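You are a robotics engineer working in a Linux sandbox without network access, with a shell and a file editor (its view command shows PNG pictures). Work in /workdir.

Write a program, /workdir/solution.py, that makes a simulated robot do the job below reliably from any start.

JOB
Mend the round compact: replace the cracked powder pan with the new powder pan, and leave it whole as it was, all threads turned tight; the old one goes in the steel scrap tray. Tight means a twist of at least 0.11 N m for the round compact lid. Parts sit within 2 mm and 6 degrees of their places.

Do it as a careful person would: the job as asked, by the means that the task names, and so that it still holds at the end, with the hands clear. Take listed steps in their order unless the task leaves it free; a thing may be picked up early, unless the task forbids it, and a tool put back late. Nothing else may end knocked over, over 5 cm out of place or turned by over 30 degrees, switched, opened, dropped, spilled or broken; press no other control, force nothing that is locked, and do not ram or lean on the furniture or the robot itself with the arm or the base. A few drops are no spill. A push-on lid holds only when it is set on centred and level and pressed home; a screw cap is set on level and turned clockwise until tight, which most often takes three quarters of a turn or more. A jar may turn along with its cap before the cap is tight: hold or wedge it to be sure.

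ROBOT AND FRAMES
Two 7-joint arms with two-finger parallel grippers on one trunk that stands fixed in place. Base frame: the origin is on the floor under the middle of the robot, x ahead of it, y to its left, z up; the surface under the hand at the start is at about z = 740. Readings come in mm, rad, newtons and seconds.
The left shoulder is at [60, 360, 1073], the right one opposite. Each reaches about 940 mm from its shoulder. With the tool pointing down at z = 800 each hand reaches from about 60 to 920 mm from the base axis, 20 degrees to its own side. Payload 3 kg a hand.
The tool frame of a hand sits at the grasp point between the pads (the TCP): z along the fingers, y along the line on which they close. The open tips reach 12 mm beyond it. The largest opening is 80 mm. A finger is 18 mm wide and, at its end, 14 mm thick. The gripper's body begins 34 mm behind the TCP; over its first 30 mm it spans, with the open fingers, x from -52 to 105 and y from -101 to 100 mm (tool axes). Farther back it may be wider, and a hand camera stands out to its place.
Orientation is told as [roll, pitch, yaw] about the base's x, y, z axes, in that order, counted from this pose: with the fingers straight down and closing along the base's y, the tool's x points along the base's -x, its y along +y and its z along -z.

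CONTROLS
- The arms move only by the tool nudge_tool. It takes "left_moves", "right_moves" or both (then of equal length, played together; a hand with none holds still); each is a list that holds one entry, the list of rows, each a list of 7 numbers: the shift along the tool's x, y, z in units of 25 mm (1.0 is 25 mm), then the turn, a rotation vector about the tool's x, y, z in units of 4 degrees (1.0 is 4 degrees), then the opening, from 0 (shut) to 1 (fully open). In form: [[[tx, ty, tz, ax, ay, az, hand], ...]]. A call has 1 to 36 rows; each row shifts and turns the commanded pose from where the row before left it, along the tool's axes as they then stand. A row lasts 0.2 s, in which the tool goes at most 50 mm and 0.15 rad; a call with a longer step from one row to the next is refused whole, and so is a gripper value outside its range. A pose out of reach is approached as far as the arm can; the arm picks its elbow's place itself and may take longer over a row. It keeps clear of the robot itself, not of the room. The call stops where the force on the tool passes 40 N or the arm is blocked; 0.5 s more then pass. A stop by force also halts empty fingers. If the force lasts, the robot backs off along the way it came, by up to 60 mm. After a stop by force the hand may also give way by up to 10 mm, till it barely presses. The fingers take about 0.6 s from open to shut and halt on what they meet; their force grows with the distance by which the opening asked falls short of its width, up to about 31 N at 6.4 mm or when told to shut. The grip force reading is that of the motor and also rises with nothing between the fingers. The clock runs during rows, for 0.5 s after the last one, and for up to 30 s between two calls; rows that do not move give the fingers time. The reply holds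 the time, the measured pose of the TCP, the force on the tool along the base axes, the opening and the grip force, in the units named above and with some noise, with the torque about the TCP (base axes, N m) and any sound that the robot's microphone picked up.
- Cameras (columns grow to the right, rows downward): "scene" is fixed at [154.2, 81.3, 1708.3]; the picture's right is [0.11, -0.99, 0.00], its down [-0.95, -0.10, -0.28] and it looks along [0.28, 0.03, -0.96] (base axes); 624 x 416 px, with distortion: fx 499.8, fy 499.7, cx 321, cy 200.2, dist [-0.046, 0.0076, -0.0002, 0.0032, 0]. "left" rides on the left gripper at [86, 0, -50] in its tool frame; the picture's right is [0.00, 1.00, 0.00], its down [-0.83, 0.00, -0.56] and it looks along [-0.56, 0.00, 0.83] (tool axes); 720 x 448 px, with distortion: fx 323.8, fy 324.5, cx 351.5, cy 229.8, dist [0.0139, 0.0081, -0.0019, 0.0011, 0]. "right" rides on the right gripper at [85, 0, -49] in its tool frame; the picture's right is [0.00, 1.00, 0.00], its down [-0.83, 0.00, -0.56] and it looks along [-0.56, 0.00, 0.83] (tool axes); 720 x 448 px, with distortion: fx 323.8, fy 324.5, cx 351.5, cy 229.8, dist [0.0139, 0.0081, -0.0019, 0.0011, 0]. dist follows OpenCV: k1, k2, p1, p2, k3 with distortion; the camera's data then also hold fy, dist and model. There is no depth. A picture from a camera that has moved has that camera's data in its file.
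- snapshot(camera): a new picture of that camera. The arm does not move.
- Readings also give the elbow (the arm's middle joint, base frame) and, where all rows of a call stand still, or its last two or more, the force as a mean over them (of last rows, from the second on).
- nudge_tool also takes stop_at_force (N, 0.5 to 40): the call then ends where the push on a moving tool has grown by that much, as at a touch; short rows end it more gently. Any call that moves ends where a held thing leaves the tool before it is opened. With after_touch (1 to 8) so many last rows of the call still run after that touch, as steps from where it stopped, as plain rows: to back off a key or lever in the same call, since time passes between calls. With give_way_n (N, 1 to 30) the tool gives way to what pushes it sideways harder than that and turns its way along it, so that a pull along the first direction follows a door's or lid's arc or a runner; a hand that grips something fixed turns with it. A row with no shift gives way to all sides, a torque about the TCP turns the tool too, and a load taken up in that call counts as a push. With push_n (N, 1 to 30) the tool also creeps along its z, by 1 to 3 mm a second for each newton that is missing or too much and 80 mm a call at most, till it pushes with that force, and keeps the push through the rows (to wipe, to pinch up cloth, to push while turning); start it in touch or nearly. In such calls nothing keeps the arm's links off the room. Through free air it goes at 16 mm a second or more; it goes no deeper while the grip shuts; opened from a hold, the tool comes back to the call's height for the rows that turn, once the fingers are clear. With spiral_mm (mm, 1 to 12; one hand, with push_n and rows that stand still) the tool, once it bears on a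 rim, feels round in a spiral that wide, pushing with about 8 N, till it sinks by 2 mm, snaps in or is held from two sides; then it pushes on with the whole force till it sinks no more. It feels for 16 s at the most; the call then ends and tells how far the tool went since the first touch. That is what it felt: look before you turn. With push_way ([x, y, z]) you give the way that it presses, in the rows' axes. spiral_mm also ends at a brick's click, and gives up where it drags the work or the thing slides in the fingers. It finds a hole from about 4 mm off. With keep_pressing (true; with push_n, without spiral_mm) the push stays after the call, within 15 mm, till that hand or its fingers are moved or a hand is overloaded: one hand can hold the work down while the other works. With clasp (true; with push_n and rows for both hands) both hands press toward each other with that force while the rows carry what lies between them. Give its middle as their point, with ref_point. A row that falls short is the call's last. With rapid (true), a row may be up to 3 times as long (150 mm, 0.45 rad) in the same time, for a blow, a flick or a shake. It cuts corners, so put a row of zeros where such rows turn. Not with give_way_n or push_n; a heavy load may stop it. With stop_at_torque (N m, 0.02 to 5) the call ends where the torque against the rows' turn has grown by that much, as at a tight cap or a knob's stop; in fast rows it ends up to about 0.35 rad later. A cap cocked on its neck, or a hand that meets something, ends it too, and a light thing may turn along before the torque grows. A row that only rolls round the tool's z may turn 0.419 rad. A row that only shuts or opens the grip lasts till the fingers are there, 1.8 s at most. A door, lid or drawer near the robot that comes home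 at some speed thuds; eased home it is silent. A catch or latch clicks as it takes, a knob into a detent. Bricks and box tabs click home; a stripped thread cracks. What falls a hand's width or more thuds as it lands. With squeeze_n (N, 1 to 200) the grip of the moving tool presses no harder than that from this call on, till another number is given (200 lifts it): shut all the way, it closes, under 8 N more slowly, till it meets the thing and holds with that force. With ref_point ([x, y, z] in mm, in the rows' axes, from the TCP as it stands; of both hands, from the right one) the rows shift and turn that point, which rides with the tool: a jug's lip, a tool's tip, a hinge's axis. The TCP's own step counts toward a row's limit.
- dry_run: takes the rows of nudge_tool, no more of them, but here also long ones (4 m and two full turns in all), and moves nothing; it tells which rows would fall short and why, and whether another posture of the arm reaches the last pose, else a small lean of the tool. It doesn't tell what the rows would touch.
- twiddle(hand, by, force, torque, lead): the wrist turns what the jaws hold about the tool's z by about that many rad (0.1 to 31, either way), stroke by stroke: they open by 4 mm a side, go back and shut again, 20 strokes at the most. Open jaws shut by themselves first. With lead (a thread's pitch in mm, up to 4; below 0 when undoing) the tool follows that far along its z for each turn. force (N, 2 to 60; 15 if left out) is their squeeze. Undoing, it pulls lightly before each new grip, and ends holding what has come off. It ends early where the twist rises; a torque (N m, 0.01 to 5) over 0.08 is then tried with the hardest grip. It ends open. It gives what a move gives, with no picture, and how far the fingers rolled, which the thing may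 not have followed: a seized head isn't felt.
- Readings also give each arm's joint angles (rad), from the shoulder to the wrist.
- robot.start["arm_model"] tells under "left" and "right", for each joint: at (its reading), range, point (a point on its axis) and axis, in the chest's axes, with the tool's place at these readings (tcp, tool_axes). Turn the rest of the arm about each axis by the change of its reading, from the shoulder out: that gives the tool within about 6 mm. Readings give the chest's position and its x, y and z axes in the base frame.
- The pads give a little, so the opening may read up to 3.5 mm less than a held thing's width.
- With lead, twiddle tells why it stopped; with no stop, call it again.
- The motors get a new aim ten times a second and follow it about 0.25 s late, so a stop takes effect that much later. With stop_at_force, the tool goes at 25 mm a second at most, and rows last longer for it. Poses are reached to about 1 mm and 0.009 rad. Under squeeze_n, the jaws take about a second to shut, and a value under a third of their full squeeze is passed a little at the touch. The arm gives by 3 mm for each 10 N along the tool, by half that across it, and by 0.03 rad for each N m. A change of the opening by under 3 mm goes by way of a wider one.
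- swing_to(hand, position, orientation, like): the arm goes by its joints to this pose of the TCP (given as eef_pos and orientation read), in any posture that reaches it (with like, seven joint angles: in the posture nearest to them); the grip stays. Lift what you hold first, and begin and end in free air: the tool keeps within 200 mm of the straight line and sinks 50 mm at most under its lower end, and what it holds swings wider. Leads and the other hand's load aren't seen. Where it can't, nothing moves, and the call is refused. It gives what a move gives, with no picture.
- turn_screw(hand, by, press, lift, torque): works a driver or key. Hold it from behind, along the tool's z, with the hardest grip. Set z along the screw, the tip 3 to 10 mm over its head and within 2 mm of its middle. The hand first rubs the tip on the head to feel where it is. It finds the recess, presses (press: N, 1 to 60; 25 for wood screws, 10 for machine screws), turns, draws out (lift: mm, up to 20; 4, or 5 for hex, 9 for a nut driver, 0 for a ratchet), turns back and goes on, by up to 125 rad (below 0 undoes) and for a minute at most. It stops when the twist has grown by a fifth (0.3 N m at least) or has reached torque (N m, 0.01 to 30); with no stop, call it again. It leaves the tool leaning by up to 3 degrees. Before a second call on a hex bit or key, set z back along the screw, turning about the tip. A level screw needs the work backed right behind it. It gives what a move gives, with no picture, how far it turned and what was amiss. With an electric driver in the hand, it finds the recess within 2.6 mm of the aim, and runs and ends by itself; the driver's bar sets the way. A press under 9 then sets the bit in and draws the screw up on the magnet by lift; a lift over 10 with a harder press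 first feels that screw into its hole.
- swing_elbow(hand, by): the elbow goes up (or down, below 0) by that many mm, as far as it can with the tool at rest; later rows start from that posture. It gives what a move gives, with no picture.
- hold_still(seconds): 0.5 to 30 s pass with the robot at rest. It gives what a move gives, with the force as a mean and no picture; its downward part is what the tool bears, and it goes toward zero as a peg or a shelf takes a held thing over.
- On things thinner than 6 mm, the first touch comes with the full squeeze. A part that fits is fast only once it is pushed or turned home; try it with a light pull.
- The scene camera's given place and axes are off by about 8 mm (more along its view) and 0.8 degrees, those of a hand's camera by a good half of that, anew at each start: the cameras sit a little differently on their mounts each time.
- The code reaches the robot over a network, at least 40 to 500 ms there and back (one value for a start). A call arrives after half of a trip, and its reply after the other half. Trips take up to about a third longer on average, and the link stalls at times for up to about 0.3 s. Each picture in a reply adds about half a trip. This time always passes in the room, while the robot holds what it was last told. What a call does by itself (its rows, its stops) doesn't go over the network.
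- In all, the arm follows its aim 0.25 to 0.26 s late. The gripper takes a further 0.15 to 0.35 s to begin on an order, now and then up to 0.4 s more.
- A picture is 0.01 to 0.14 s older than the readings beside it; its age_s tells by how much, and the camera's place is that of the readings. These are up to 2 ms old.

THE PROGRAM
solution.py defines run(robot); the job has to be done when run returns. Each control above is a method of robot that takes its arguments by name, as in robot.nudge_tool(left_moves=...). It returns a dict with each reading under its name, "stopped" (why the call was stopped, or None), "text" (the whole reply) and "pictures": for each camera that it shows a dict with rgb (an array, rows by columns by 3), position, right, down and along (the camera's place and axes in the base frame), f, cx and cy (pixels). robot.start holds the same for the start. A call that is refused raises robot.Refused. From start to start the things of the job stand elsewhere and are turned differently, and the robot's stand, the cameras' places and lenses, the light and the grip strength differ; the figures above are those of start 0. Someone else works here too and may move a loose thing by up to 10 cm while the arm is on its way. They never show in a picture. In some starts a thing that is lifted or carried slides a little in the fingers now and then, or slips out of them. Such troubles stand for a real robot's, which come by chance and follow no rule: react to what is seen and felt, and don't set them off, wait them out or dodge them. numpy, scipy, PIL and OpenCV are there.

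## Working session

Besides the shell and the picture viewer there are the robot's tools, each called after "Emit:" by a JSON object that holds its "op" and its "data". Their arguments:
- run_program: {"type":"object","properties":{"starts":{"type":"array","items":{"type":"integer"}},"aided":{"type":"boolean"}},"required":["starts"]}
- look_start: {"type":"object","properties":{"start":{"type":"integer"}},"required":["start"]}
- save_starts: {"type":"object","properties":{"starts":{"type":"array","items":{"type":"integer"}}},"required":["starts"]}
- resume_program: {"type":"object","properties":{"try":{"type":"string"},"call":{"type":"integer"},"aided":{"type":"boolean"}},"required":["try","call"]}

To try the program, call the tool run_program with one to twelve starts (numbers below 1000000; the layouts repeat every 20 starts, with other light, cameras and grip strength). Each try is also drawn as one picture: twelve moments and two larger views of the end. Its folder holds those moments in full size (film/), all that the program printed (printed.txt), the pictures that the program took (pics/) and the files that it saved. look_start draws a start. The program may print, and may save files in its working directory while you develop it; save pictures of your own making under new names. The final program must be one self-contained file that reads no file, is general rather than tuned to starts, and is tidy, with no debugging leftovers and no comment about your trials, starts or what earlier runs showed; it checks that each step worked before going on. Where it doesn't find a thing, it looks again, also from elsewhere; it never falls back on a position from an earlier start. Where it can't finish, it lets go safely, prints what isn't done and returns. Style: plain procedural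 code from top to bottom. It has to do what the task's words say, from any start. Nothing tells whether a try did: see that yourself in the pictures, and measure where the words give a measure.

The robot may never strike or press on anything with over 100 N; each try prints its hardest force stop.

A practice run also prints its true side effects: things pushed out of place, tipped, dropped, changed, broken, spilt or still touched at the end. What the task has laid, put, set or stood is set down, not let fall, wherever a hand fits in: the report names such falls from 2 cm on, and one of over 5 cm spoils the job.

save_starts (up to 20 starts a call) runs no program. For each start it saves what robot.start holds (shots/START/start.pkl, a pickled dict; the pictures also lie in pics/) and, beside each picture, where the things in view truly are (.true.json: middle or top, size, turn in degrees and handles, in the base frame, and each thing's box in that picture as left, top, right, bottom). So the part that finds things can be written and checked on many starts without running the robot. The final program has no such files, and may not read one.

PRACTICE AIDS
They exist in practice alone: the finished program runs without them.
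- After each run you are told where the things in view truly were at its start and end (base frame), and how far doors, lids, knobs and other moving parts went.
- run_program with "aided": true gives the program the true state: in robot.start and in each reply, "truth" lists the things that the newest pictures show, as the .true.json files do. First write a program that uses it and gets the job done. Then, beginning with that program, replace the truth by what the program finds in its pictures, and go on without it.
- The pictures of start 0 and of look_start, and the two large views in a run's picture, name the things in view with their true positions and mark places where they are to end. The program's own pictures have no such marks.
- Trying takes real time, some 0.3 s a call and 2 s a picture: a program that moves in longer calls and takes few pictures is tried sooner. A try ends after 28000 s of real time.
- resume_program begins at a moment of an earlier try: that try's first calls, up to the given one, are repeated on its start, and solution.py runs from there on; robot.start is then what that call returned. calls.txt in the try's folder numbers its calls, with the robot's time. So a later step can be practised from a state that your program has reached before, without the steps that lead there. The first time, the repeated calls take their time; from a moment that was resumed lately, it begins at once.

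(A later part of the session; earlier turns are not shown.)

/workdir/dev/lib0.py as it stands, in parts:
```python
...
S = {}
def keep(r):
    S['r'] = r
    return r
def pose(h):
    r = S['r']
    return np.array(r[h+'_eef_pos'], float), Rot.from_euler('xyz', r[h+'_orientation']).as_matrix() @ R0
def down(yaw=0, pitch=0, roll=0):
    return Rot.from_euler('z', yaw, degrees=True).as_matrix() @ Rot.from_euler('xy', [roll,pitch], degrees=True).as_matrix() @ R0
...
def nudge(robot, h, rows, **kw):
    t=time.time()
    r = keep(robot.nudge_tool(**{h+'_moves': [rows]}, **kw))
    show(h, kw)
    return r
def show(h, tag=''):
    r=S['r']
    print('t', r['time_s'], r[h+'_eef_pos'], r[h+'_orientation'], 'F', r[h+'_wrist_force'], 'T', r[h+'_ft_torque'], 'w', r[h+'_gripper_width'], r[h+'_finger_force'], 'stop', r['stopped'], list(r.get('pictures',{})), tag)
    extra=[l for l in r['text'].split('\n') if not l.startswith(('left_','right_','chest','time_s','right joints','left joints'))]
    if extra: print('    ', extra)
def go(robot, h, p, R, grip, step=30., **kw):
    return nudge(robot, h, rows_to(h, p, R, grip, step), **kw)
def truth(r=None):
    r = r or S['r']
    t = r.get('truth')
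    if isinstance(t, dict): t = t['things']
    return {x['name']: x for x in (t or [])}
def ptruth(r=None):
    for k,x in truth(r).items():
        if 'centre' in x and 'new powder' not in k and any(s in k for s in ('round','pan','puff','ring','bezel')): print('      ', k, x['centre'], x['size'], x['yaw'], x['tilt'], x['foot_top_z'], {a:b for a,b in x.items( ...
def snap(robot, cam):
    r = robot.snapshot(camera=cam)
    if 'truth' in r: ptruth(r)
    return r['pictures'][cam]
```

View /workdir/pics/v.png

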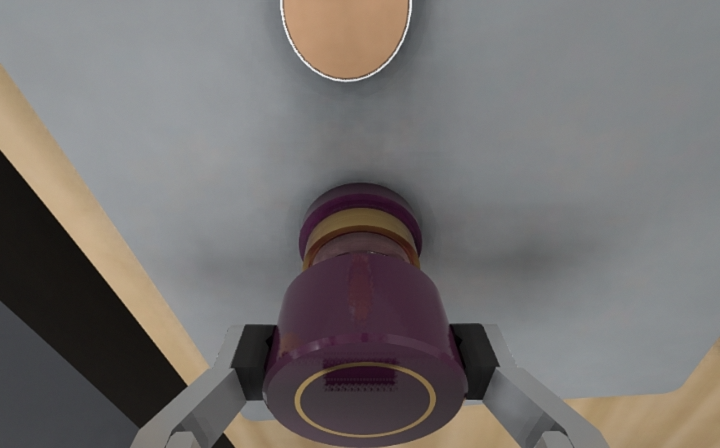

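```bash
cd /workdir; cat > dev/e1.py <<'EOF'
def run(robot):
    keep(robot.start)
    h='right'
    p,R=pose(h)
    go(robot,h,[389,12,850],down(180),0)
    go(robot,h,[389,-90,850],down(90),0)
    go(robot,h,[389,-90,790],down(0),0)
    nudge(robot,h,[[0,0,0.1,0,0,0,0]]*10,stop_at_force=3); ptruth()
    nudge(robot,h,[[0,0,0,0,0,0,1]]); ptruth()
    go(robot,h,[389,-90,850],down(0),1)
    go(robot,h,[389,12,830],down(0),1)
    # left hand as side camera
    go(robot,'left',[389,220,900],down(-90,-25),1)
    go(robot,'left',[389,160,800],down(-90,10),1)
    snap(robot,'left'); snap(robot,h)
    go(robot,h,[389,12,795],down(0),0.75,step=10)
    nudge(robot,h,[[0,0,0,0,0,0,0]],squeeze_n=10); ptruth()
    snap(robot,'left'); snap(robot,h)
    nudge(robot,h,[[0,0,-0.2,0,0,0,0]]*5); ptruth()
    snap(robot,'left'); snap(robot,h)
EOF
cat dev/lib0.py dev/e1.py > solution.py; cat > dev/mont.py <<'EOF'
import sys,glob,cv2,numpy as np
d=sorted(glob.glob('/workdir/runs/*'))[-1] if len(sys.argv)<2 or sys.argv[1]=='-' else glob.glob('/workdir/runs/'+sys.argv[1]+'*')[0]
f=sorted(glob.glob(d+'/pics/*.png'))
a=int(sys.argv[2]) if len(sys.argv)>2 else 0
n=int(sys.argv[3]) if len(sys.argv)>3 else 6
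cols=int(sys.argv[4]) if len(sys.argv)>4 else 2
f=f[a:][:n]
ims=[]
for x in f:
    im=cv2.imread(x); im=cv2.resize(im,(720,448)); cv2.putText(im,x.split('/')[-1],(5,20),0,0.7,(0,255,255),2); ims.append(im)
while len(ims)%cols: ims.append(ims[0]*0)
m=np.vstack([np.hstack(ims[i:i+cols]) for i in range(0,len(ims),cols)])
if m.shape[1]>1900: m=cv2.resize(m,None,fx=1900/m.shape[1],fy=1900/m.shape[1],interpolation=cv2.INTER_AREA)
cv2.imwrite('/workdir/pics/v.png',m)
EOF
```

```text
(no output)
```

Emit:
{"op": "resume_program", "data": {"try": "005_start0", "call": 33, "aided": true}}

```text
start 0: the program ran to its end; ended at 78 s after 18 calls; force stops 0; side effects: none; picture: runs/006_start0/film.png
truly, at the start (base frame, mm): round compact base middle [388.0, 12.0, 760.0], turned -130.0 degrees; new powder pan middle [397.0, 104.0, 758.0], turned 2.0 degrees; round compact lid middle [388.0, 12.0, 780.0], turned -130.0 degrees; scrap tray top [504.0, 231.0, 756.0], turned -90.0 degrees; steel scrap tray middle [504.0, 231.0, 759.0], turned -90.0 degrees; compact leaflet middle [739.0, 70.0, 873.0], turned -96.0 degrees; repairs work board middle [434.0, 66.0, 746.0], turned -90.0 degrees; black sock tray middle [585.0, -425.0, 757.0], turned -90.0 degrees
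truly, at the end (base frame, mm): round compact base middle [388.0, 16.0, 760.0], turned -118.0 degrees; new powder pan middle [397.0, 104.0, 758.0], turned 2.0 degrees; powder puff middle [388.0, 18.0, 785.0], turned -120.0 degrees; gold bezel middle [388.0, 16.0, 776.0], turned -118.0 degrees; round compact lid middle [388.0, -90.0, 768.0], turned 170.0 degrees; scrap tray top [504.0, 231.0, 756.0], turned -90.0 degrees; repairs work board middle [434.0, 66.0, 746.0], turned -90.0 degrees; steel scrap tray middle [504.0, 231.0, 759.0], turned -90.0 degrees; compact leaflet middle [739.0, 70.0, 873.0], turned -96.0 degrees
91.9, 13.4, 803.5] [0.065, -0.014, 0.007] F [-3.0, -16.1, 9.9] T [2.14, -0.2, 0.18] w 60.0 0.0 stop None [] {}
t 75.7 [392.0, 12.7, 802.8] [0.056, -0.011, 0.005] F [-0.4, -18.3, 11.7] T [1.94, -0.1, 0.2] w 0.1 0.8 stop None [] {'squeeze_n': 10}
       round compact base [388.0, 16.0, 760.0] [58.0, 58.0, 17.0] -118.0 0 [752.0, 769.0] {}
       powder puff [388.0, 18.0, 785.0] [42.0, 42.0, 11.0] -119.0 3 [778.0, 792.0] {}
       gold bezel [388.0, 16.0, 776.0] [50.0, 50.0, 13.0] -118.0 0 [769.0, 782.0] {}
       round compact lid [388.0, -90.0, 768.0] [59.0, 59.0, 32.0] 170.0 0 [752.0, 784.0] {}
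       round compact base [388.0, 16.0, 760.0] [58.0, 58.0, 17.0] -118.0 0 [752.0, 769.0] {}
       powder puff [388.0, 18.0, 785.0] [42.0, 42.0, 11.0] -119.0 3 [778.0, 792.0] {}
       gold bezel [388.0, 16.0, 776.0] [50.0, 50.0, 13.0] -118.0 0 [769.0, 782.0] {}
       round compact lid [388.0, -90.0, 768.0] [59.0, 59.0, 32.0] 170.0 0 [752.0, 784.0] {}
       round compact base [388.0, 16.0, 760.0] [58.0, 58.0, 17.0] -118.0 0 [752.0, 769.0] {}
       powder puff [388.0, 19.0, 785.0] [42.0, 42.0, 11.0] -119.0 3 [778.0, 792.0] {}
       gold bezel [388.0, 16.0, 776.0] [50.0, 50.0, 13.0] -118.0 0 [769.0, 782.0] {}
       round compact lid [388.0, -90.0, 768.0] [59.0, 59.0, 32.0] 170.0 0 [752.0, 784.0] {}
t 77.6 [390.3, 10.3, 818.8] [0.004, 0.005, 0.0] F [-1.2, -17.0, -8.5] T [0.32, -0.01, -0.02] w 0.1 0.1 stop None [] {}
       round compact base [388.0, 16.0, 760.0] [58.0, 58.0, 17.0] -118.0 0 [752.0, 769.0] {}
       powder puff [388.0, 18.0, 785.0] [42.0, 42.0, 11.0] -120.0 3 [778.0, 792.0] {}
       gold bezel [388.0, 16.0, 776.0] [50.0, 50.0, 13.0] -118.0 0 [769.0, 782.0] {}
       round compact lid [388.0, -90.0, 768.0] [59.0, 59.0, 32.0] 170.0 0 [752.0, 784.0] {}
       round compact base [388.0, 16.0, 760.0] [58.0, 58.0, 17.0] -118.0 0 [752.0, 769.0] {}
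       powder puff [388.0, 18.0, 785.0] [42.0, 42.0, 11.0] -120.0 3 [778.0, 792.0] {}
       gold bezel [388.0, 16.0, 776.0] [50.0, 50.0, 13.0] -118.0 0 [769.0, 782.0] {}
       round compact lid [388.0, -90.0, 768.0] [59.0, 59.0, 32.0] 170.0 0 [752.0, 784.0] {}
       round compact base [388.0, 16.0, 760.0] [58.0, 58.0, 17.0] -118.0 0 [752.0, 769.0] {}
       powder puff [388.0, 18.0, 785.0] [42.0, 42.0, 11.0] -120.0 3 [778.0, 792.0] {}
       gold bezel [388.0, 16.0, 776.0] [50.0, 50.0, 13.0] -118.0 0 [769.0, 782.0] {}
       round compact lid [388.0, -90.0, 768.0] [59.0, 59.0, 32.0] 170.0 0 [752.0, 784.0] {}
```

```bash
cd /workdir; d=$(ls -d runs/* | tail -1); grep -v "new powder" $d/printed.txt | grep -v "compact "; python3 dev/mont.py
```

```text
t 51.4 [388.7, 11.8, 850.7] [-0.004, 0.0, -3.141] F [-0.3, 0.6, 0.4] T [-0.01, -0.04, -0.03] w 57.4 30.7 stop None [] {}
t 54.8 [390.0, -90.3, 850.4] [-0.005, 0.0, 1.574] F [0.6, -0.1, -0.1] T [0.0, 0.0, 0.02] w 57.4 30.6 stop None [] {}
t 58.2 [387.9, -89.9, 790.3] [-0.004, 0.002, 0.003] F [0.2, 0.8, -0.6] T [0.0, 0.01, 0.0] w 57.4 30.7 stop None [] {}
t 60.5 [387.8, -89.9, 773.3] [-0.004, 0.002, 0.002] F [-0.6, -0.2, 0.7] T [0.01, -0.03, 0.05] w 57.4 30.6 stop stopped in row 9 (right hand): the force on the tool changed by as much as was asked; the commanded pose now lies on the row's line, as far along as the tool got [] {'stop_at_force': 3}
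     ["stopped in row 9 (right hand): the force on the tool changed by as much as was asked; the commanded pose now lies on the row's line, as far along as the tool got"]
t 61.7 [387.8, -89.9, 773.3] [-0.004, 0.002, 0.002] F [0.3, -0.4, -0.4] T [0.0, 0.02, 0.02] w 80.1 0.1 stop None [] {}
t 62.9 [389.2, -90.5, 849.2] [0.007, 0.0, -0.007] F [0.9, 0.1, 0.1] T [-0.02, 0.04, -0.03] w 80.1 0.1 stop None [] {}
t 64.3 [387.9, 12.3, 830.6] [-0.003, -0.002, 0.0] F [0.6, -0.4, 1.2] T [0.03, 0.0, 0.0] w 80.1 0.1 stop None [] {}
t 67.7 [388.4, 220.1, 899.5] [-0.002, -0.433, -1.574] F [0.9, -0.4, -0.6] T [0.0, -0.04, 0.0] w 79.8 0.0 stop None [] {}
t 69.5 [390.4, 167.6, 809.9] [0.0, 0.089, -1.562] F [-0.6, 12.0, 6.0] T [-1.22, -0.04, 0.03] w 79.8 0.1 stop None [] {}
     ['left hand out of reach, approached as far as the arm can: row 6 (row 6: the arm would meet the other arm; short by 10.0 mm and 0.052 rad)']
       powder puff [388.0, 12.0, 785.0] [42.0, 42.0, 11.0] -117.0 0 [779.0, 790.0] {}
       gold bezel [388.0, 12.0, 776.0] [50.0, 50.0, 13.0] -117.0 0 [769.0, 782.0] {}
t 71.2 [391.9, 13.4, 803.5] [0.065, -0.014, 0.007] F [-3.0, -16.1, 9.9] T [2.14, -0.2, 0.18] w 60.0 0.0 stop None [] {}
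t 75.7 [392.0, 12.7, 802.8] [0.056, -0.011, 0.005] F [-0.4, -18.3, 11.7] T [1.94, -0.1, 0.2] w 0.1 0.8 stop None [] {'squeeze_n': 10}
       powder puff [388.0, 18.0, 785.0] [42.0, 42.0, 11.0] -119.0 3 [778.0, 792.0] {}
       gold bezel [388.0, 16.0, 776.0] [50.0, 50.0, 13.0] -118.0 0 [769.0, 782.0] {}
       powder puff [388.0, 18.0, 785.0] [42.0, 42.0, 11.0] -119.0 3 [778.0, 792.0] {}
       gold bezel [388.0, 16.0, 776.0] [50.0, 50.0, 13.0] -118.0 0 [769.0, 782.0] {}
       powder puff [388.0, 19.0, 785.0] [42.0, 42.0, 11.0] -119.0 3 [778.0, 792.0] {}
       gold bezel [388.0, 16.0, 776.0] [50.0, 50.0, 13.0] -118.0 0 [769.0, 782.0] {}
t 77.6 [390.3, 10.3, 818.8] [0.004, 0.005, 0.0] F [-1.2, -17.0, -8.5] T [0.32, -0.01, -0.02] w 0.1 0.1 stop None [] {}
       powder puff [388.0, 18.0, 785.0] [42.0, 42.0, 11.0] -120.0 3 [778.0, 792.0] {}
       gold bezel [388.0, 16.0, 776.0] [50.0, 50.0, 13.0] -118.0 0 [769.0, 782.0] {}
       powder puff [388.0, 18.0, 785.0] [42.0, 42.0, 11.0] -120.0 3 [778.0, 792.0] {}
       gold bezel [388.0, 16.0, 776.0] [50.0, 50.0, 13.0] -118.0 0 [769.0, 782.0] {}
       powder puff [388.0, 18.0, 785.0] [42.0, 42.0, 11.0] -120.0 3 [778.0, 792.0] {}
       gold bezel [388.0, 16.0, 776.0] [50.0, 50.0, 13.0] -118.0 0 [769.0, 782.0] {}
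```

View /workdir/pics/v.png

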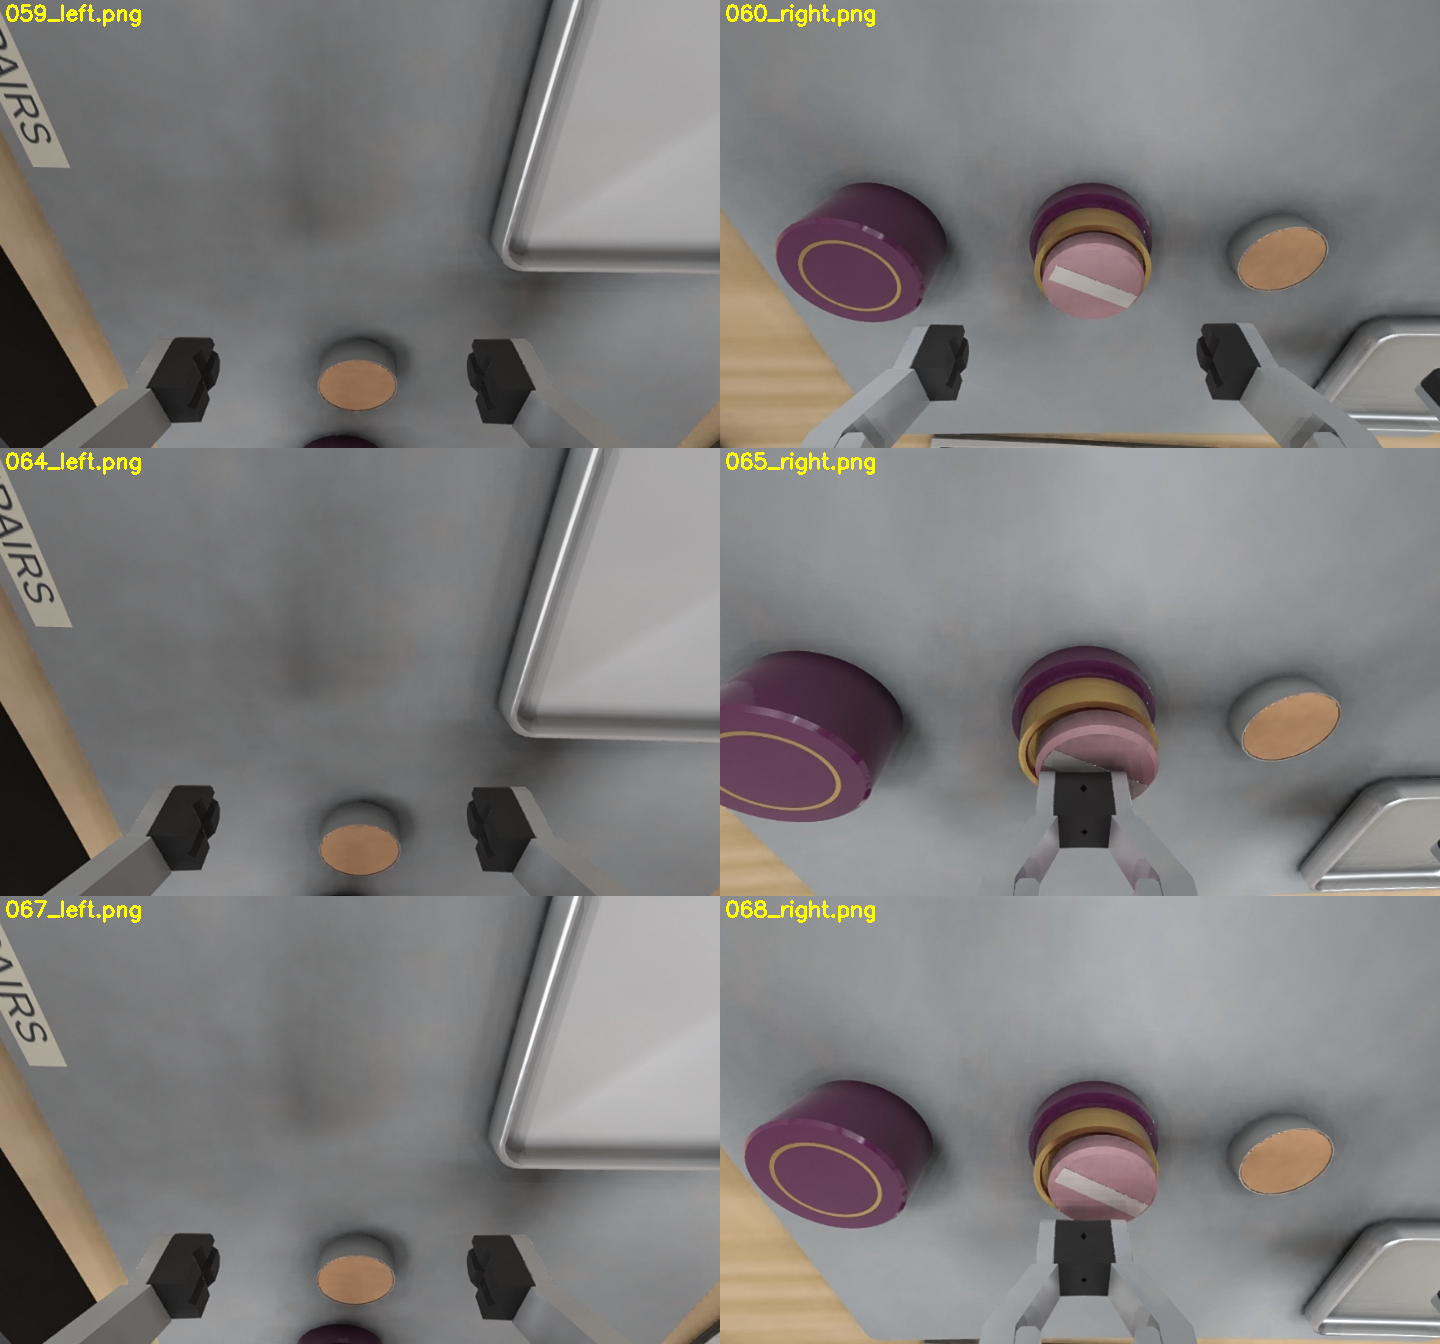

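```bash
cd /workdir; sed -n 36,44p runs/006_start0/calls.txt; cat > dev/e1.py <<'EOF'
def run(robot):
    keep(robot.start)
    h='right'
    def pick(x,y,z,w):
        go(robot,h,[x,y,825],down(0),1)
        snap(robot,h)
        go(robot,h,[x,y,z],down(0),w,step=10)
        nudge(robot,h,[[0,0,0,0,0,0,0]],squeeze_n=12)
        snap(robot,h)
        nudge(robot,h,[[0,0,-0.1,0,0,0,0]]*3)
        nudge(robot,h,[[0,0,-0.2,0,0,0,0]]*5)
        snap(robot,h)
    def put(x,y,z,w):
        go(robot,h,[x,y,825],down(0),0)
        go(robot,h,[x,y,z+5],down(0),0,step=15)
        nudge(robot,h,[[0,0,0.05,0,0,0,0]]*8,stop_at_force=3)
        nudge(robot,h,[[0,0,0,0,0,0,w]])
        go(robot,h,[x,y,825],down(0),w)
        snap(robot,h)
    pick(388.5,12,795,0.75)
    put(470,-90,795-27,0.75)
    pick(388.5,12,783,0.85)
    put(470,0,783-17,0.85)
    pick(388.5,12,782,0.7)
    go(robot,h,[388.5,-30,825],down(0),0)
    snap(robot,h)
    go(robot,h,[420,12,810],down(0),0)
    snap(robot,h)
EOF
cat dev/lib0.py dev/e1.py > solution.py
```

```text
36 58.2 s nudge_tool
37 60.5 s nudge_tool
38 61.7 s nudge_tool
39 62.9 s nudge_tool
40 64.3 s nudge_tool
41 67.7 s nudge_tool
42 69.5 s nudge_tool
43 69.5 s snapshot
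44 69.7 s snapshot
```

Emit:
{"op": "resume_program", "data": {"try": "006_start0", "call": 40, "aided": true}}

```text
start 0: the program ran to its end; ended at 106 s after 40 calls; force stops 0; side effects: none; picture: runs/007_start0/film.png
truly, at the start (base frame, mm): round compact base middle [388.0, 12.0, 760.0], turned -130.0 degrees; new powder pan middle [397.0, 104.0, 758.0], turned 2.0 degrees; round compact lid middle [388.0, 12.0, 780.0], turned -130.0 degrees; scrap tray top [504.0, 231.0, 756.0], turned -90.0 degrees; steel scrap tray middle [504.0, 231.0, 759.0], turned -90.0 degrees; compact leaflet middle [739.0, 70.0, 873.0], turned -96.0 degrees; repairs work board middle [434.0, 66.0, 746.0], turned -90.0 degrees; black sock tray middle [585.0, -425.0, 757.0], turned -90.0 degrees
truly, at the end (base frame, mm): round compact base middle [470.0, 2.0, 760.0], turned -117.0 degrees; new powder pan middle [397.0, 104.0, 758.0], turned 2.0 degrees; powder puff middle [469.0, -89.0, 757.0], turned -117.0 degrees; gold bezel middle [470.0, 1.0, 775.0], turned -117.0 degrees; round compact lid middle [388.0, -90.0, 768.0], turned 170.0 degrees; cracked powder pan middle [470.0, 1.0, 770.0], turned -116.0 degrees; scrap tray top [504.0, 231.0, 756.0], turned -90.0 degrees; repairs work board middle [434.0, 66.0, 746.0], turned -90.0 degrees; steel scrap tray middle [504.0, 231.0, 759.0], turned -90.0 degrees; compact leaflet middle [739.0, 70.0, 873.0], turned -96.0 degrees
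7.1 [388.5, 12.1, 781.6] [0.007, 0.005, 0.0] F [0.0, -0.1, -0.1] T [-0.02, 0.01, 0.0] w 56.3 0.0 stop None [] {}
t 100.3 [388.3, 12.1, 781.4] [0.0, 0.005, 0.0] F [-0.9, 0.7, -0.1] T [-0.02, -0.03, -0.01] w 0.1 0.0 stop None [] {'squeeze_n': 12}
       round compact base [470.0, 2.0, 760.0] [58.0, 58.0, 17.0] -117.0 0 [752.0, 769.0] {}
       powder puff [469.0, -89.0, 757.0] [42.0, 42.0, 11.0] -117.0 0 [752.0, 763.0] {}
       gold bezel [470.0, 1.0, 775.0] [50.0, 50.0, 13.0] -117.0 0 [769.0, 782.0] {}
       round compact lid [388.0, -90.0, 768.0] [59.0, 59.0, 32.0] 170.0 0 [752.0, 784.0] {}
       cracked powder pan [470.0, 1.0, 770.0] [40.0, 40.0, 13.0] -116.0 0 [764.0, 777.0] {}
t 101.6 [387.9, 12.2, 788.8] [0.0, 0.005, 0.0] F [-1.5, 0.0, 0.0] T [-0.02, -0.01, -0.03] w 0.1 0.0 stop None [] {}
t 103.2 [388.0, 12.7, 814.7] [0.0, 0.005, 0.0] F [0.3, 0.4, -0.4] T [-0.02, 0.0, 0.03] w 0.1 0.1 stop None [] {}
       round compact base [470.0, 2.0, 760.0] [58.0, 58.0, 17.0] -117.0 0 [752.0, 769.0] {}
       powder puff [469.0, -89.0, 757.0] [42.0, 42.0, 11.0] -117.0 0 [752.0, 763.0] {}
       gold bezel [470.0, 1.0, 775.0] [50.0, 50.0, 13.0] -117.0 0 [769.0, 782.0] {}
       round compact lid [388.0, -90.0, 768.0] [59.0, 59.0, 32.0] 170.0 0 [752.0, 784.0] {}
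       cracked powder pan [470.0, 1.0, 770.0] [40.0, 40.0, 13.0] -116.0 0 [764.0, 777.0] {}
t 104.3 [388.7, -30.8, 824.8] [0.006, 0.003, 0.0] F [-0.2, 0.3, -0.9] T [-0.02, 0.01, 0.02] w 0.1 0.1 stop None [] {}
       round compact base [470.0, 2.0, 760.0] [58.0, 58.0, 17.0] -117.0 0 [752.0, 769.0] {}
       powder puff [469.0, -89.0, 757.0] [42.0, 42.0, 11.0] -117.0 0 [752.0, 763.0] {}
       gold bezel [470.0, 1.0, 775.0] [50.0, 50.0, 13.0] -117.0 0 [769.0, 782.0] {}
       round compact lid [388.0, -90.0, 768.0] [59.0, 59.0, 32.0] 170.0 0 [752.0, 784.0] {}
       cracked powder pan [470.0, 1.0, 770.0] [40.0, 40.0, 13.0] -116.0 0 [764.0, 777.0] {}
t 105.4 [420.4, 12.2, 809.0] [-0.007, -0.004, 0.0] F [0.2, -0.3, -0.1] T [0.02, -0.02, -0.01] w 0.1 0.0 stop None [] {}
       round compact base [470.0, 2.0, 760.0] [58.0, 58.0, 17.0] -117.0 0 [752.0, 769.0] {}
       powder puff [469.0, -89.0, 757.0] [42.0, 42.0, 11.0] -117.0 0 [752.0, 763.0] {}
       gold bezel [470.0, 1.0, 775.0] [50.0, 50.0, 13.0] -117.0 0 [769.0, 782.0] {}
       round compact lid [388.0, -90.0, 768.0] [59.0, 59.0, 32.0] 170.0 0 [752.0, 784.0] {}
       cracked powder pan [470.0, 1.0, 770.0] [40.0, 40.0, 13.0] -116.0 0 [764.0, 777.0] {}
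```

```bash
cd /workdir; d=$(ls -d runs/* | tail -1); grep -v "new powder" $d/printed.txt | grep -v "compact lid" | cut -c1-170; python3 dev/mont.py - 0 13 3
```

```text
t 65.1 [388.2, 12.2, 825.2] [0.005, 0.002, 0.009] F [0.5, -0.4, 0.6] T [0.04, -0.02, -0.03] w 80.0 0.1 stop None [] {}
       round compact base [388.0, 12.0, 760.0] [58.0, 58.0, 17.0] -117.0 0 [752.0, 769.0] {}
       powder puff [388.0, 12.0, 785.0] [42.0, 42.0, 11.0] -117.0 0 [779.0, 790.0] {}
       gold bezel [388.0, 12.0, 776.0] [50.0, 50.0, 13.0] -117.0 0 [769.0, 782.0] {}
t 66.6 [389.4, 11.5, 795.0] [-0.003, -0.007, 0.0] F [0.6, -0.5, -0.3] T [0.0, -0.02, 0.01] w 60.1 0.1 stop None [] {}
t 68.6 [389.4, 11.6, 795.0] [-0.003, -0.007, -0.009] F [-0.2, -0.7, 0.1] T [-0.01, -0.03, -0.02] w 41.4 10.7 stop None [] {'squeeze_n': 12}
       round compact base [388.0, 12.0, 760.0] [58.0, 58.0, 17.0] -117.0 0 [752.0, 769.0] {}
       powder puff [388.0, 11.0, 785.0] [42.0, 42.0, 11.0] -117.0 0 [780.0, 791.0] {}
       gold bezel [388.0, 12.0, 776.0] [50.0, 50.0, 13.0] -117.0 0 [769.0, 782.0] {}
t 69.9 [389.2, 11.3, 802.5] [-0.003, -0.007, -0.009] F [0.0, -0.6, 0.1] T [0.01, 0.01, -0.01] w 41.4 11.3 stop None [] {}
t 71.5 [388.9, 11.6, 827.1] [-0.003, -0.007, -0.009] F [-0.4, -0.1, 0.6] T [-0.01, -0.03, 0.0] w 41.4 11.1 stop None [] {}
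       round compact base [388.0, 12.0, 760.0] [58.0, 58.0, 17.0] -117.0 0 [752.0, 769.0] {}
       powder puff [388.0, 11.0, 817.0] [42.0, 42.0, 11.0] -117.0 0 [812.0, 823.0] {}
       gold bezel [388.0, 12.0, 776.0] [50.0, 50.0, 13.0] -117.0 0 [769.0, 782.0] {}
       cracked powder pan [388.0, 12.0, 770.0] [40.0, 40.0, 13.0] -116.0 0 [764.0, 777.0] {}
t 73.2 [470.2, -90.9, 824.5] [0.003, 0.002, 0.002] F [0.5, 0.5, 0.3] T [-0.07, -0.01, 0.02] w 41.4 10.8 stop None [] {}
t 74.6 [470.0, -90.0, 773.4] [0.003, 0.0, 0.002] F [-0.3, 1.0, -0.3] T [-0.03, 0.0, -0.04] w 41.4 10.9 stop None [] {}
t 76.6 [470.5, -89.3, 767.5] [0.002, 0.002, 0.002] F [0.9, 0.2, 0.9] T [0.05, 0.01, -0.01] w 41.4 10.6 stop stopped in row 7 (right hand): the force on the tool changed b
     ["stopped in row 7 (right hand): the force on the tool changed by as much as was asked; the commanded pose now lies on the row's line, as far along as the tool got"]
t 77.8 [470.5, -89.3, 767.5] [0.002, 0.002, 0.002] F [-1.0, 0.3, -0.2] T [0.02, 0.0, 0.02] w 59.8 0.1 stop None [] {}
t 78.8 [470.2, -90.2, 824.7] [-0.005, 0.0, 0.002] F [0.3, -0.7, -0.5] T [0.03, 0.01, 0.02] w 59.8 0.1 stop None [] {}
       round compact base [388.0, 12.0, 760.0] [58.0, 58.0, 17.0] -117.0 0 [752.0, 769.0] {}
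       powder puff [469.0, -89.0, 757.0] [42.0, 42.0, 11.0] -117.0 0 [752.0, 763.0] {}
       gold bezel [388.0, 12.0, 776.0] [50.0, 50.0, 13.0] -117.0 0 [769.0, 782.0] {}
       cracked powder pan [388.0, 12.0, 770.0] [40.0, 40.0, 13.0] -116.0 0 [764.0, 777.0] {}
t 80.6 [388.4, 12.8, 825.7] [0.0, 0.0, -0.002] F [-1.1, -0.2, -0.7] T [0.02, -0.01, -0.01] w 80.0 0.1 stop None [] {}
       round compact base [388.0, 12.0, 760.0] [58.0, 58.0, 17.0] -117.0 0 [752.0, 769.0] {}
       powder puff [469.0, -89.0, 757.0] [42.0, 42.0, 11.0] -117.0 0 [752.0, 763.0] {}
       gold bezel [388.0, 12.0, 776.0] [50.0, 50.0, 13.0] -117.0 0 [769.0, 782.0] {}
       cracked powder pan [388.0, 12.0, 770.0] [40.0, 40.0, 13.0] -116.0 0 [764.0, 777.0] {}
t 82.3 [388.7, 12.0, 782.6] [0.0, 0.003, -0.002] F [-0.6, -0.8, -0.2] T [0.02, -0.02, 0.01] w 68.3 0.0 stop None [] {}
t 84.5 [388.7, 12.0, 782.6] [-0.002, 0.003, -0.002] F [0.4, 0.2, 1.0] T [-0.03, -0.04, -0.04] w 49.8 12.6 stop None [] {'squeeze_n': 12}
       round compact base [388.0, 12.0, 760.0] [58.0, 58.0, 17.0] -117.0 0 [752.0, 769.0] {}
       powder puff [469.0, -89.0, 757.0] [42.0, 42.0, 11.0] -117.0 0 [752.0, 763.0] {}
       gold bezel [388.0, 12.0, 776.0] [50.0, 50.0, 13.0] -117.0 0 [769.0, 782.0] {}
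       cracked powder pan [388.0, 12.0, 770.0] [40.0, 40.0, 13.0] -116.0 0 [764.0, 777.0] {}
t 85.8 [389.6, 12.1, 790.2] [0.0, 0.003, -0.002] F [-1.0, -0.2, -1.3] T [-0.03, -0.04, -0.01] w 49.8 12.3 stop None [] {}
t 87.3 [389.0, 12.1, 815.6] [0.0, 0.003, -0.002] F [0.8, 0.3, -1.0] T [0.02, 0.03, 0.02] w 49.8 12.6 stop None [] {}
       round compact base [389.0, 12.0, 793.0] [58.0, 58.0, 17.0] -117.0 0 [785.0, 802.0] {}
       powder puff [469.0, -89.0, 757.0] [42.0, 42.0, 11.0] -117.0 0 [752.0, 763.0] {}
       gold bezel [389.0, 12.0, 808.0] [50.0, 50.0, 13.0] -117.0 0 [802.0, 815.0] {}
       cracked powder pan [389.0, 12.0, 803.0] [40.0, 40.0, 13.0] -116.0 0 [797.0, 810.0] {}
t 88.7 [470.3, -1.1, 824.0] [-0.002, -0.003, 0.002] F [0.1, 0.3, -0.3] T [-0.03, -0.01, 0.0] w 49.8 12.0 stop None [] {}
t 90.0 [470.4, 1.6, 781.0] [0.003, -0.009, 0.0] F [-3.6, -3.8, 20.1] T [-0.22, 0.06, 0.0] w 49.8 12.6 stop None [] {}
t 91.1 [470.6, 1.6, 781.2] [0.003, -0.009, 0.0] F [1.1, 0.4, 3.2] T [-0.07, -0.02, 0.0] w 49.8 12.5 stop stopped in row 2 (right hand): the force on the tool changed by a
     ['heard: pop', "stopped in row 2 (right hand): the force on the tool changed by as much as was asked; the commanded pose now lies on the row's line, as far along as 
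t 93.1 [470.6, 1.5, 781.2] [0.003, -0.007, 0.0] F [-0.5, -0.6, -0.8] T [0.03, 0.02, 0.0] w 67.8 0.0 stop None [] {}
t 94.1 [469.1, -0.0, 824.8] [0.001, 0.007, 0.0] F [0.3, 0.2, -0.7] T [0.01, 0.03, -0.01] w 67.8 0.0 stop None [] {}
       round compact base [470.0, 2.0, 760.0] [58.0, 58.0, 17.0] -117.0 0 [752.0, 769.0] {}
       powder puff [469.0, -89.0, 757.0] [42.0, 42.0, 11.0] -117.0 0 [752.0, 763.0] {}
       gold bezel [470.0, 1.0, 775.0] [50.0, 50.0, 13.0] -117.0 0 [769.0, 782.0] {}
       cracked powder pan [470.0, 1.0, 770.0] [40.0, 40.0, 13.0] -116.0 0 [764.0, 777.0] {}
t 95.4 [388.9, 11.6, 825.6] [-0.004, -0.005, -0.002] F [0.4, -0.1, -0.4] T [0.01, 0.0, 0.04] w 79.5 0.0 stop None [] {}
       round compact base [470.0, 2.0, 760.0] [58.0, 58.0, 17.0] -117.0 0 [752.0, 769.0] {}
       powder puff [469.0, -89.0, 757.0] [42.0, 42.0, 11.0] -117.0 0 [752.0, 763.0] {}
       gold bezel [470.0, 1.0, 775.0] [50.0, 50.0, 13.0] -117.0 0 [769.0, 782.0] {}
       cracked powder pan [470.0, 1.0, 770.0] [40.0, 40.0, 13.0] -116.0 0 [764.0, 777.0] {}
t 97.1 [388.5, 12.1, 781.6] [0.007, 0.005, 0.0] F [0.0, -0.1, -0.1] T [-0.02, 0.01, 0.0] w 56.3 0.0 stop None [] {}
t 100.3 [388.3, 12.1, 781.4] [0.0, 0.005, 0.0] F [-0.9, 0.7, -0.1] T [-0.02, -0.03, -0.01] w 0.1 0.0 stop None [] {'squeeze_n': 12}
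       round compact base [470.0, 2.0, 760.0] [58.0, 58.0, 17.0] -117.0 0 [752.0, 769.0] {}
       powder puff [469.0, -89.0, 757.0] [42.0, 42.0, 11.0] -117.0 0 [752.0, 763.0] {}
       gold bezel [470.0, 1.0, 775.0] [50.0, 50.0, 13.0] -117.0 0 [769.0, 782.0] {}
       cracked powder pan [470.0, 1.0, 770.0] [40.0, 40.0, 13.0] -116.0 0 [764.0, 777.0] {}
t 101.6 [387.9, 12.2, 788.8] [0.0, 0.005, 0.0] F [-1.5, 0.0, 0.0] T [-0.02, -0.01, -0.03] w 0.1 0.0 stop None [] {}
t 103.2 [388.0, 12.7, 814.7] [0.0, 0.005, 0.0] F [0.3, 0.4, -0.4] T [-0.02, 0.0, 0.03] w 0.1 0.1 stop None [] {}
       round compact base [470.0, 2.0, 760.0] [58.0, 58.0, 17.0] -117.0 0 [752.0, 769.0] {}
       powder puff [469.0, -89.0, 757.0] [42.0, 42.0, 11.0] -117.0 0 [752.0, 763.0] {}
       gold bezel [470.0, 1.0, 775.0] [50.0, 50.0, 13.0] -117.0 0 [769.0, 782.0] {}
       cracked powder pan [470.0, 1.0, 770.0] [40.0, 40.0, 13.0] -116.0 0 [764.0, 777.0] {}
t 104.3 [388.7, -30.8, 824.8] [0.006, 0.003, 0.0] F [-0.2, 0.3, -0.9] T [-0.02, 0.01, 0.02] w 0.1 0.1 stop None [] {}
       round compact base [470.0, 2.0, 760.0] [58.0, 58.0, 17.0] -117.0 0 [752.0, 769.0] {}
       powder puff [469.0, -89.0, 757.0] [42.0, 42.0, 11.0] -117.0 0 [752.0, 763.0] {}
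       gold bezel [470.0, 1.0, 775.0] [50.0, 50.0, 13.0] -117.0 0 [769.0, 782.0] {}
       cracked powder pan [470.0, 1.0, 770.0] [40.0, 40.0, 13.0] -116.0 0 [764.0, 777.0] {}
t 105.4 [420.4, 12.2, 809.0] [-0.007, -0.004, 0.0] F [0.2, -0.3, -0.1] T [0.02, -0.02, -0.01] w 0.1 0.0 stop None [] {}
       round compact base [470.0, 2.0, 760.0] [58.0, 58.0, 17.0] -117.0 0 [752.0, 769.0] {}
       powder puff [469.0, -89.0, 757.0] [42.0, 42.0, 11.0] -117.0 0 [752.0, 763.0] {}
       gold bezel [470.0, 1.0, 775.0] [50.0, 50.0, 13.0] -117.0 0 [769.0, 782.0] {}
       cracked powder pan [470.0, 1.0, 770.0] [40.0, 40.0, 13.0] -116.0 0 [764.0, 777.0] {}
```

View /workdir/pics/v.png

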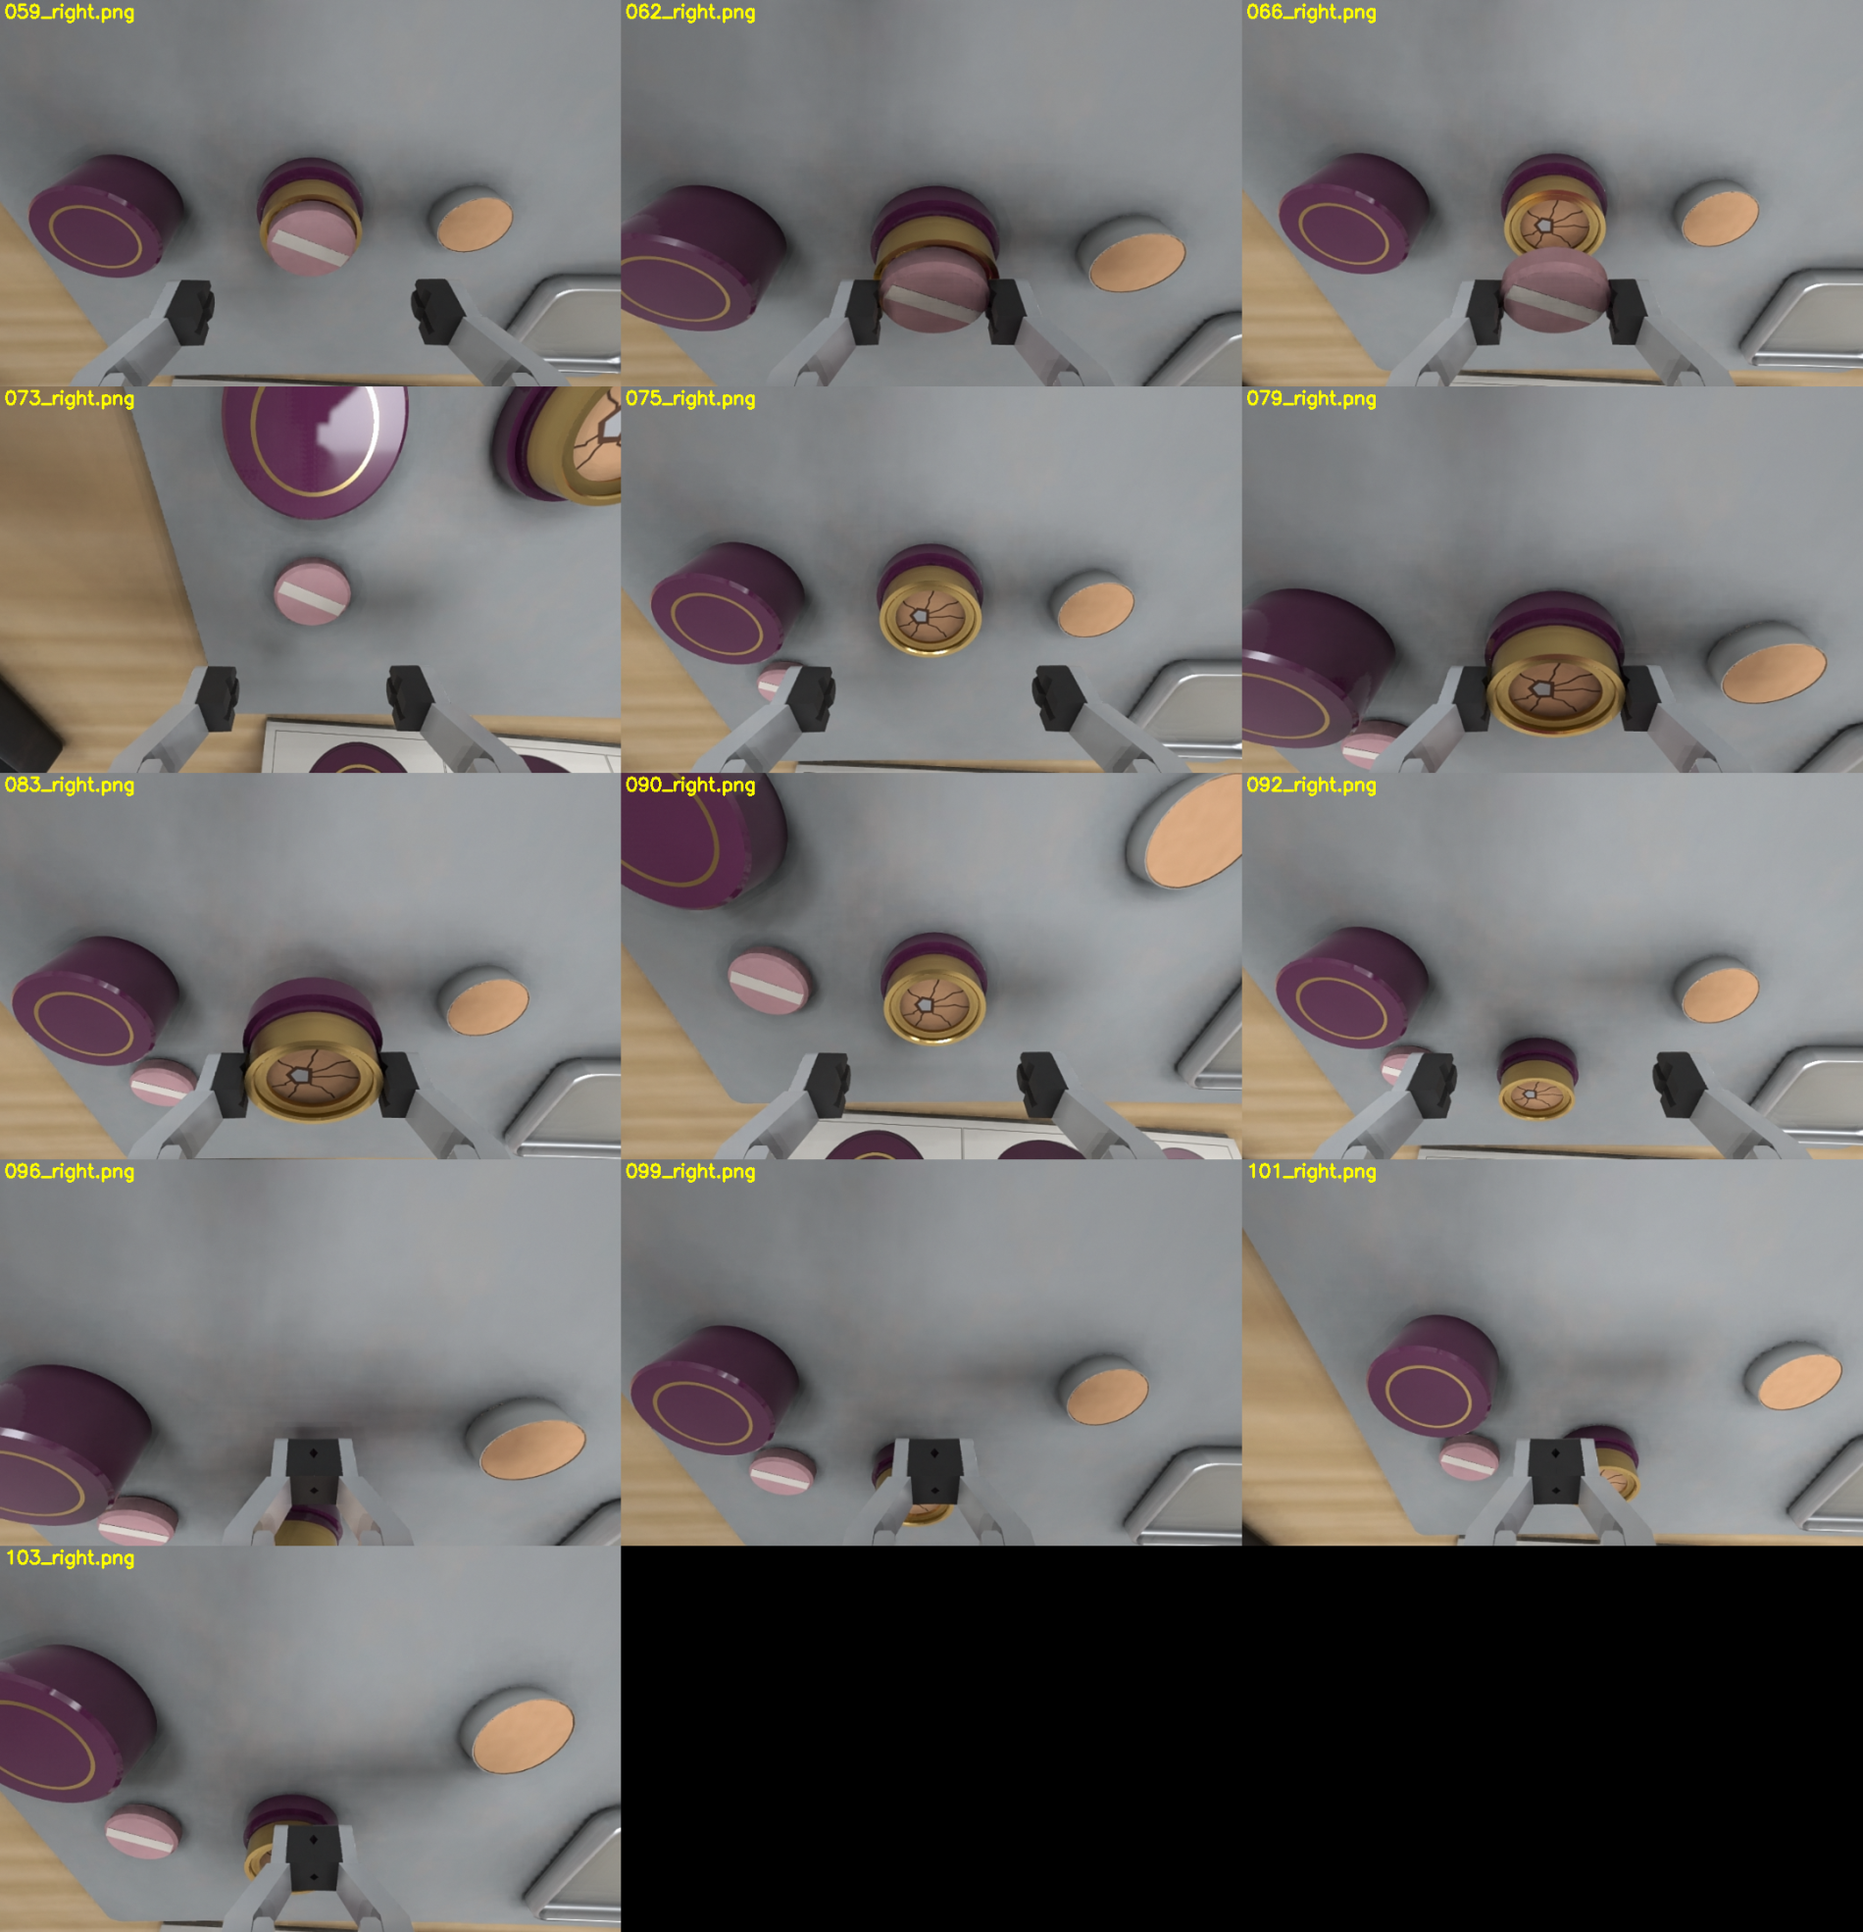

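```bash
cd /workdir; grep -n -E " (87.3|88.7|90.0|91.1|93.1) s" runs/007_start0/calls.txt; python3 - <<'EOF'
import re
s=open('/workdir/dev/lib0.py').read()
a=s.index('def show('); b=s.index('def go(')
s=s[:a]+'''def show(h, tag=''):
    r=S['r']
    extra=[l[:110] for l in r['text'].split('\\n') if not l.startswith(('left_','right_','chest','time_s','right joints','left joints'))]
    print(h[0], r['time_s'], r[h+'_eef_pos'], r[h+'_orientation'], 'F', r[h+'_wrist_force'], 'T', r[h+'_ft_torque'], 'w', r[h+'_gripper_width'], r[h+'_finger_force'], tag or '', extra or '')
'''+s[b:]
a=s.index('def ptruth('); b=s.index('def snap(')
s=s[:a]+'''def ptruth(r=None):
    print('     ', '; '.join('%s %s y%d t%d'%(k.replace('round compact ','').replace('powder ',''), [int(v) for v in x['centre']], x['yaw'], x['tilt']) for k,x in truth(r).items() if 'centre' in x and any(s in k for s in S.get('want',('base','bezel','cracked')))))
'''+s[b:]
open('/workdir/dev/lib0.py','w').write(s)
EOF
cat > dev/e1.py <<'EOF'
def run(robot):
    keep(robot.start)
    h='right'
    for i in range(4):
        nudge(robot,h,[[0,0,-0.1,0,0,0,0]]*1); ptruth()
    nudge(robot,h,[[0,0,-0.2,0,0,0,0]]*5)
    snap(robot,h)
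EOF
cat dev/lib0.py dev/e1.py > solution.py
```

```text
61:61 87.3 s nudge_tool
63:63 88.7 s nudge_tool
64:64 90.0 s nudge_tool
65:65 91.1 s nudge_tool
66:66 93.1 s nudge_tool
```

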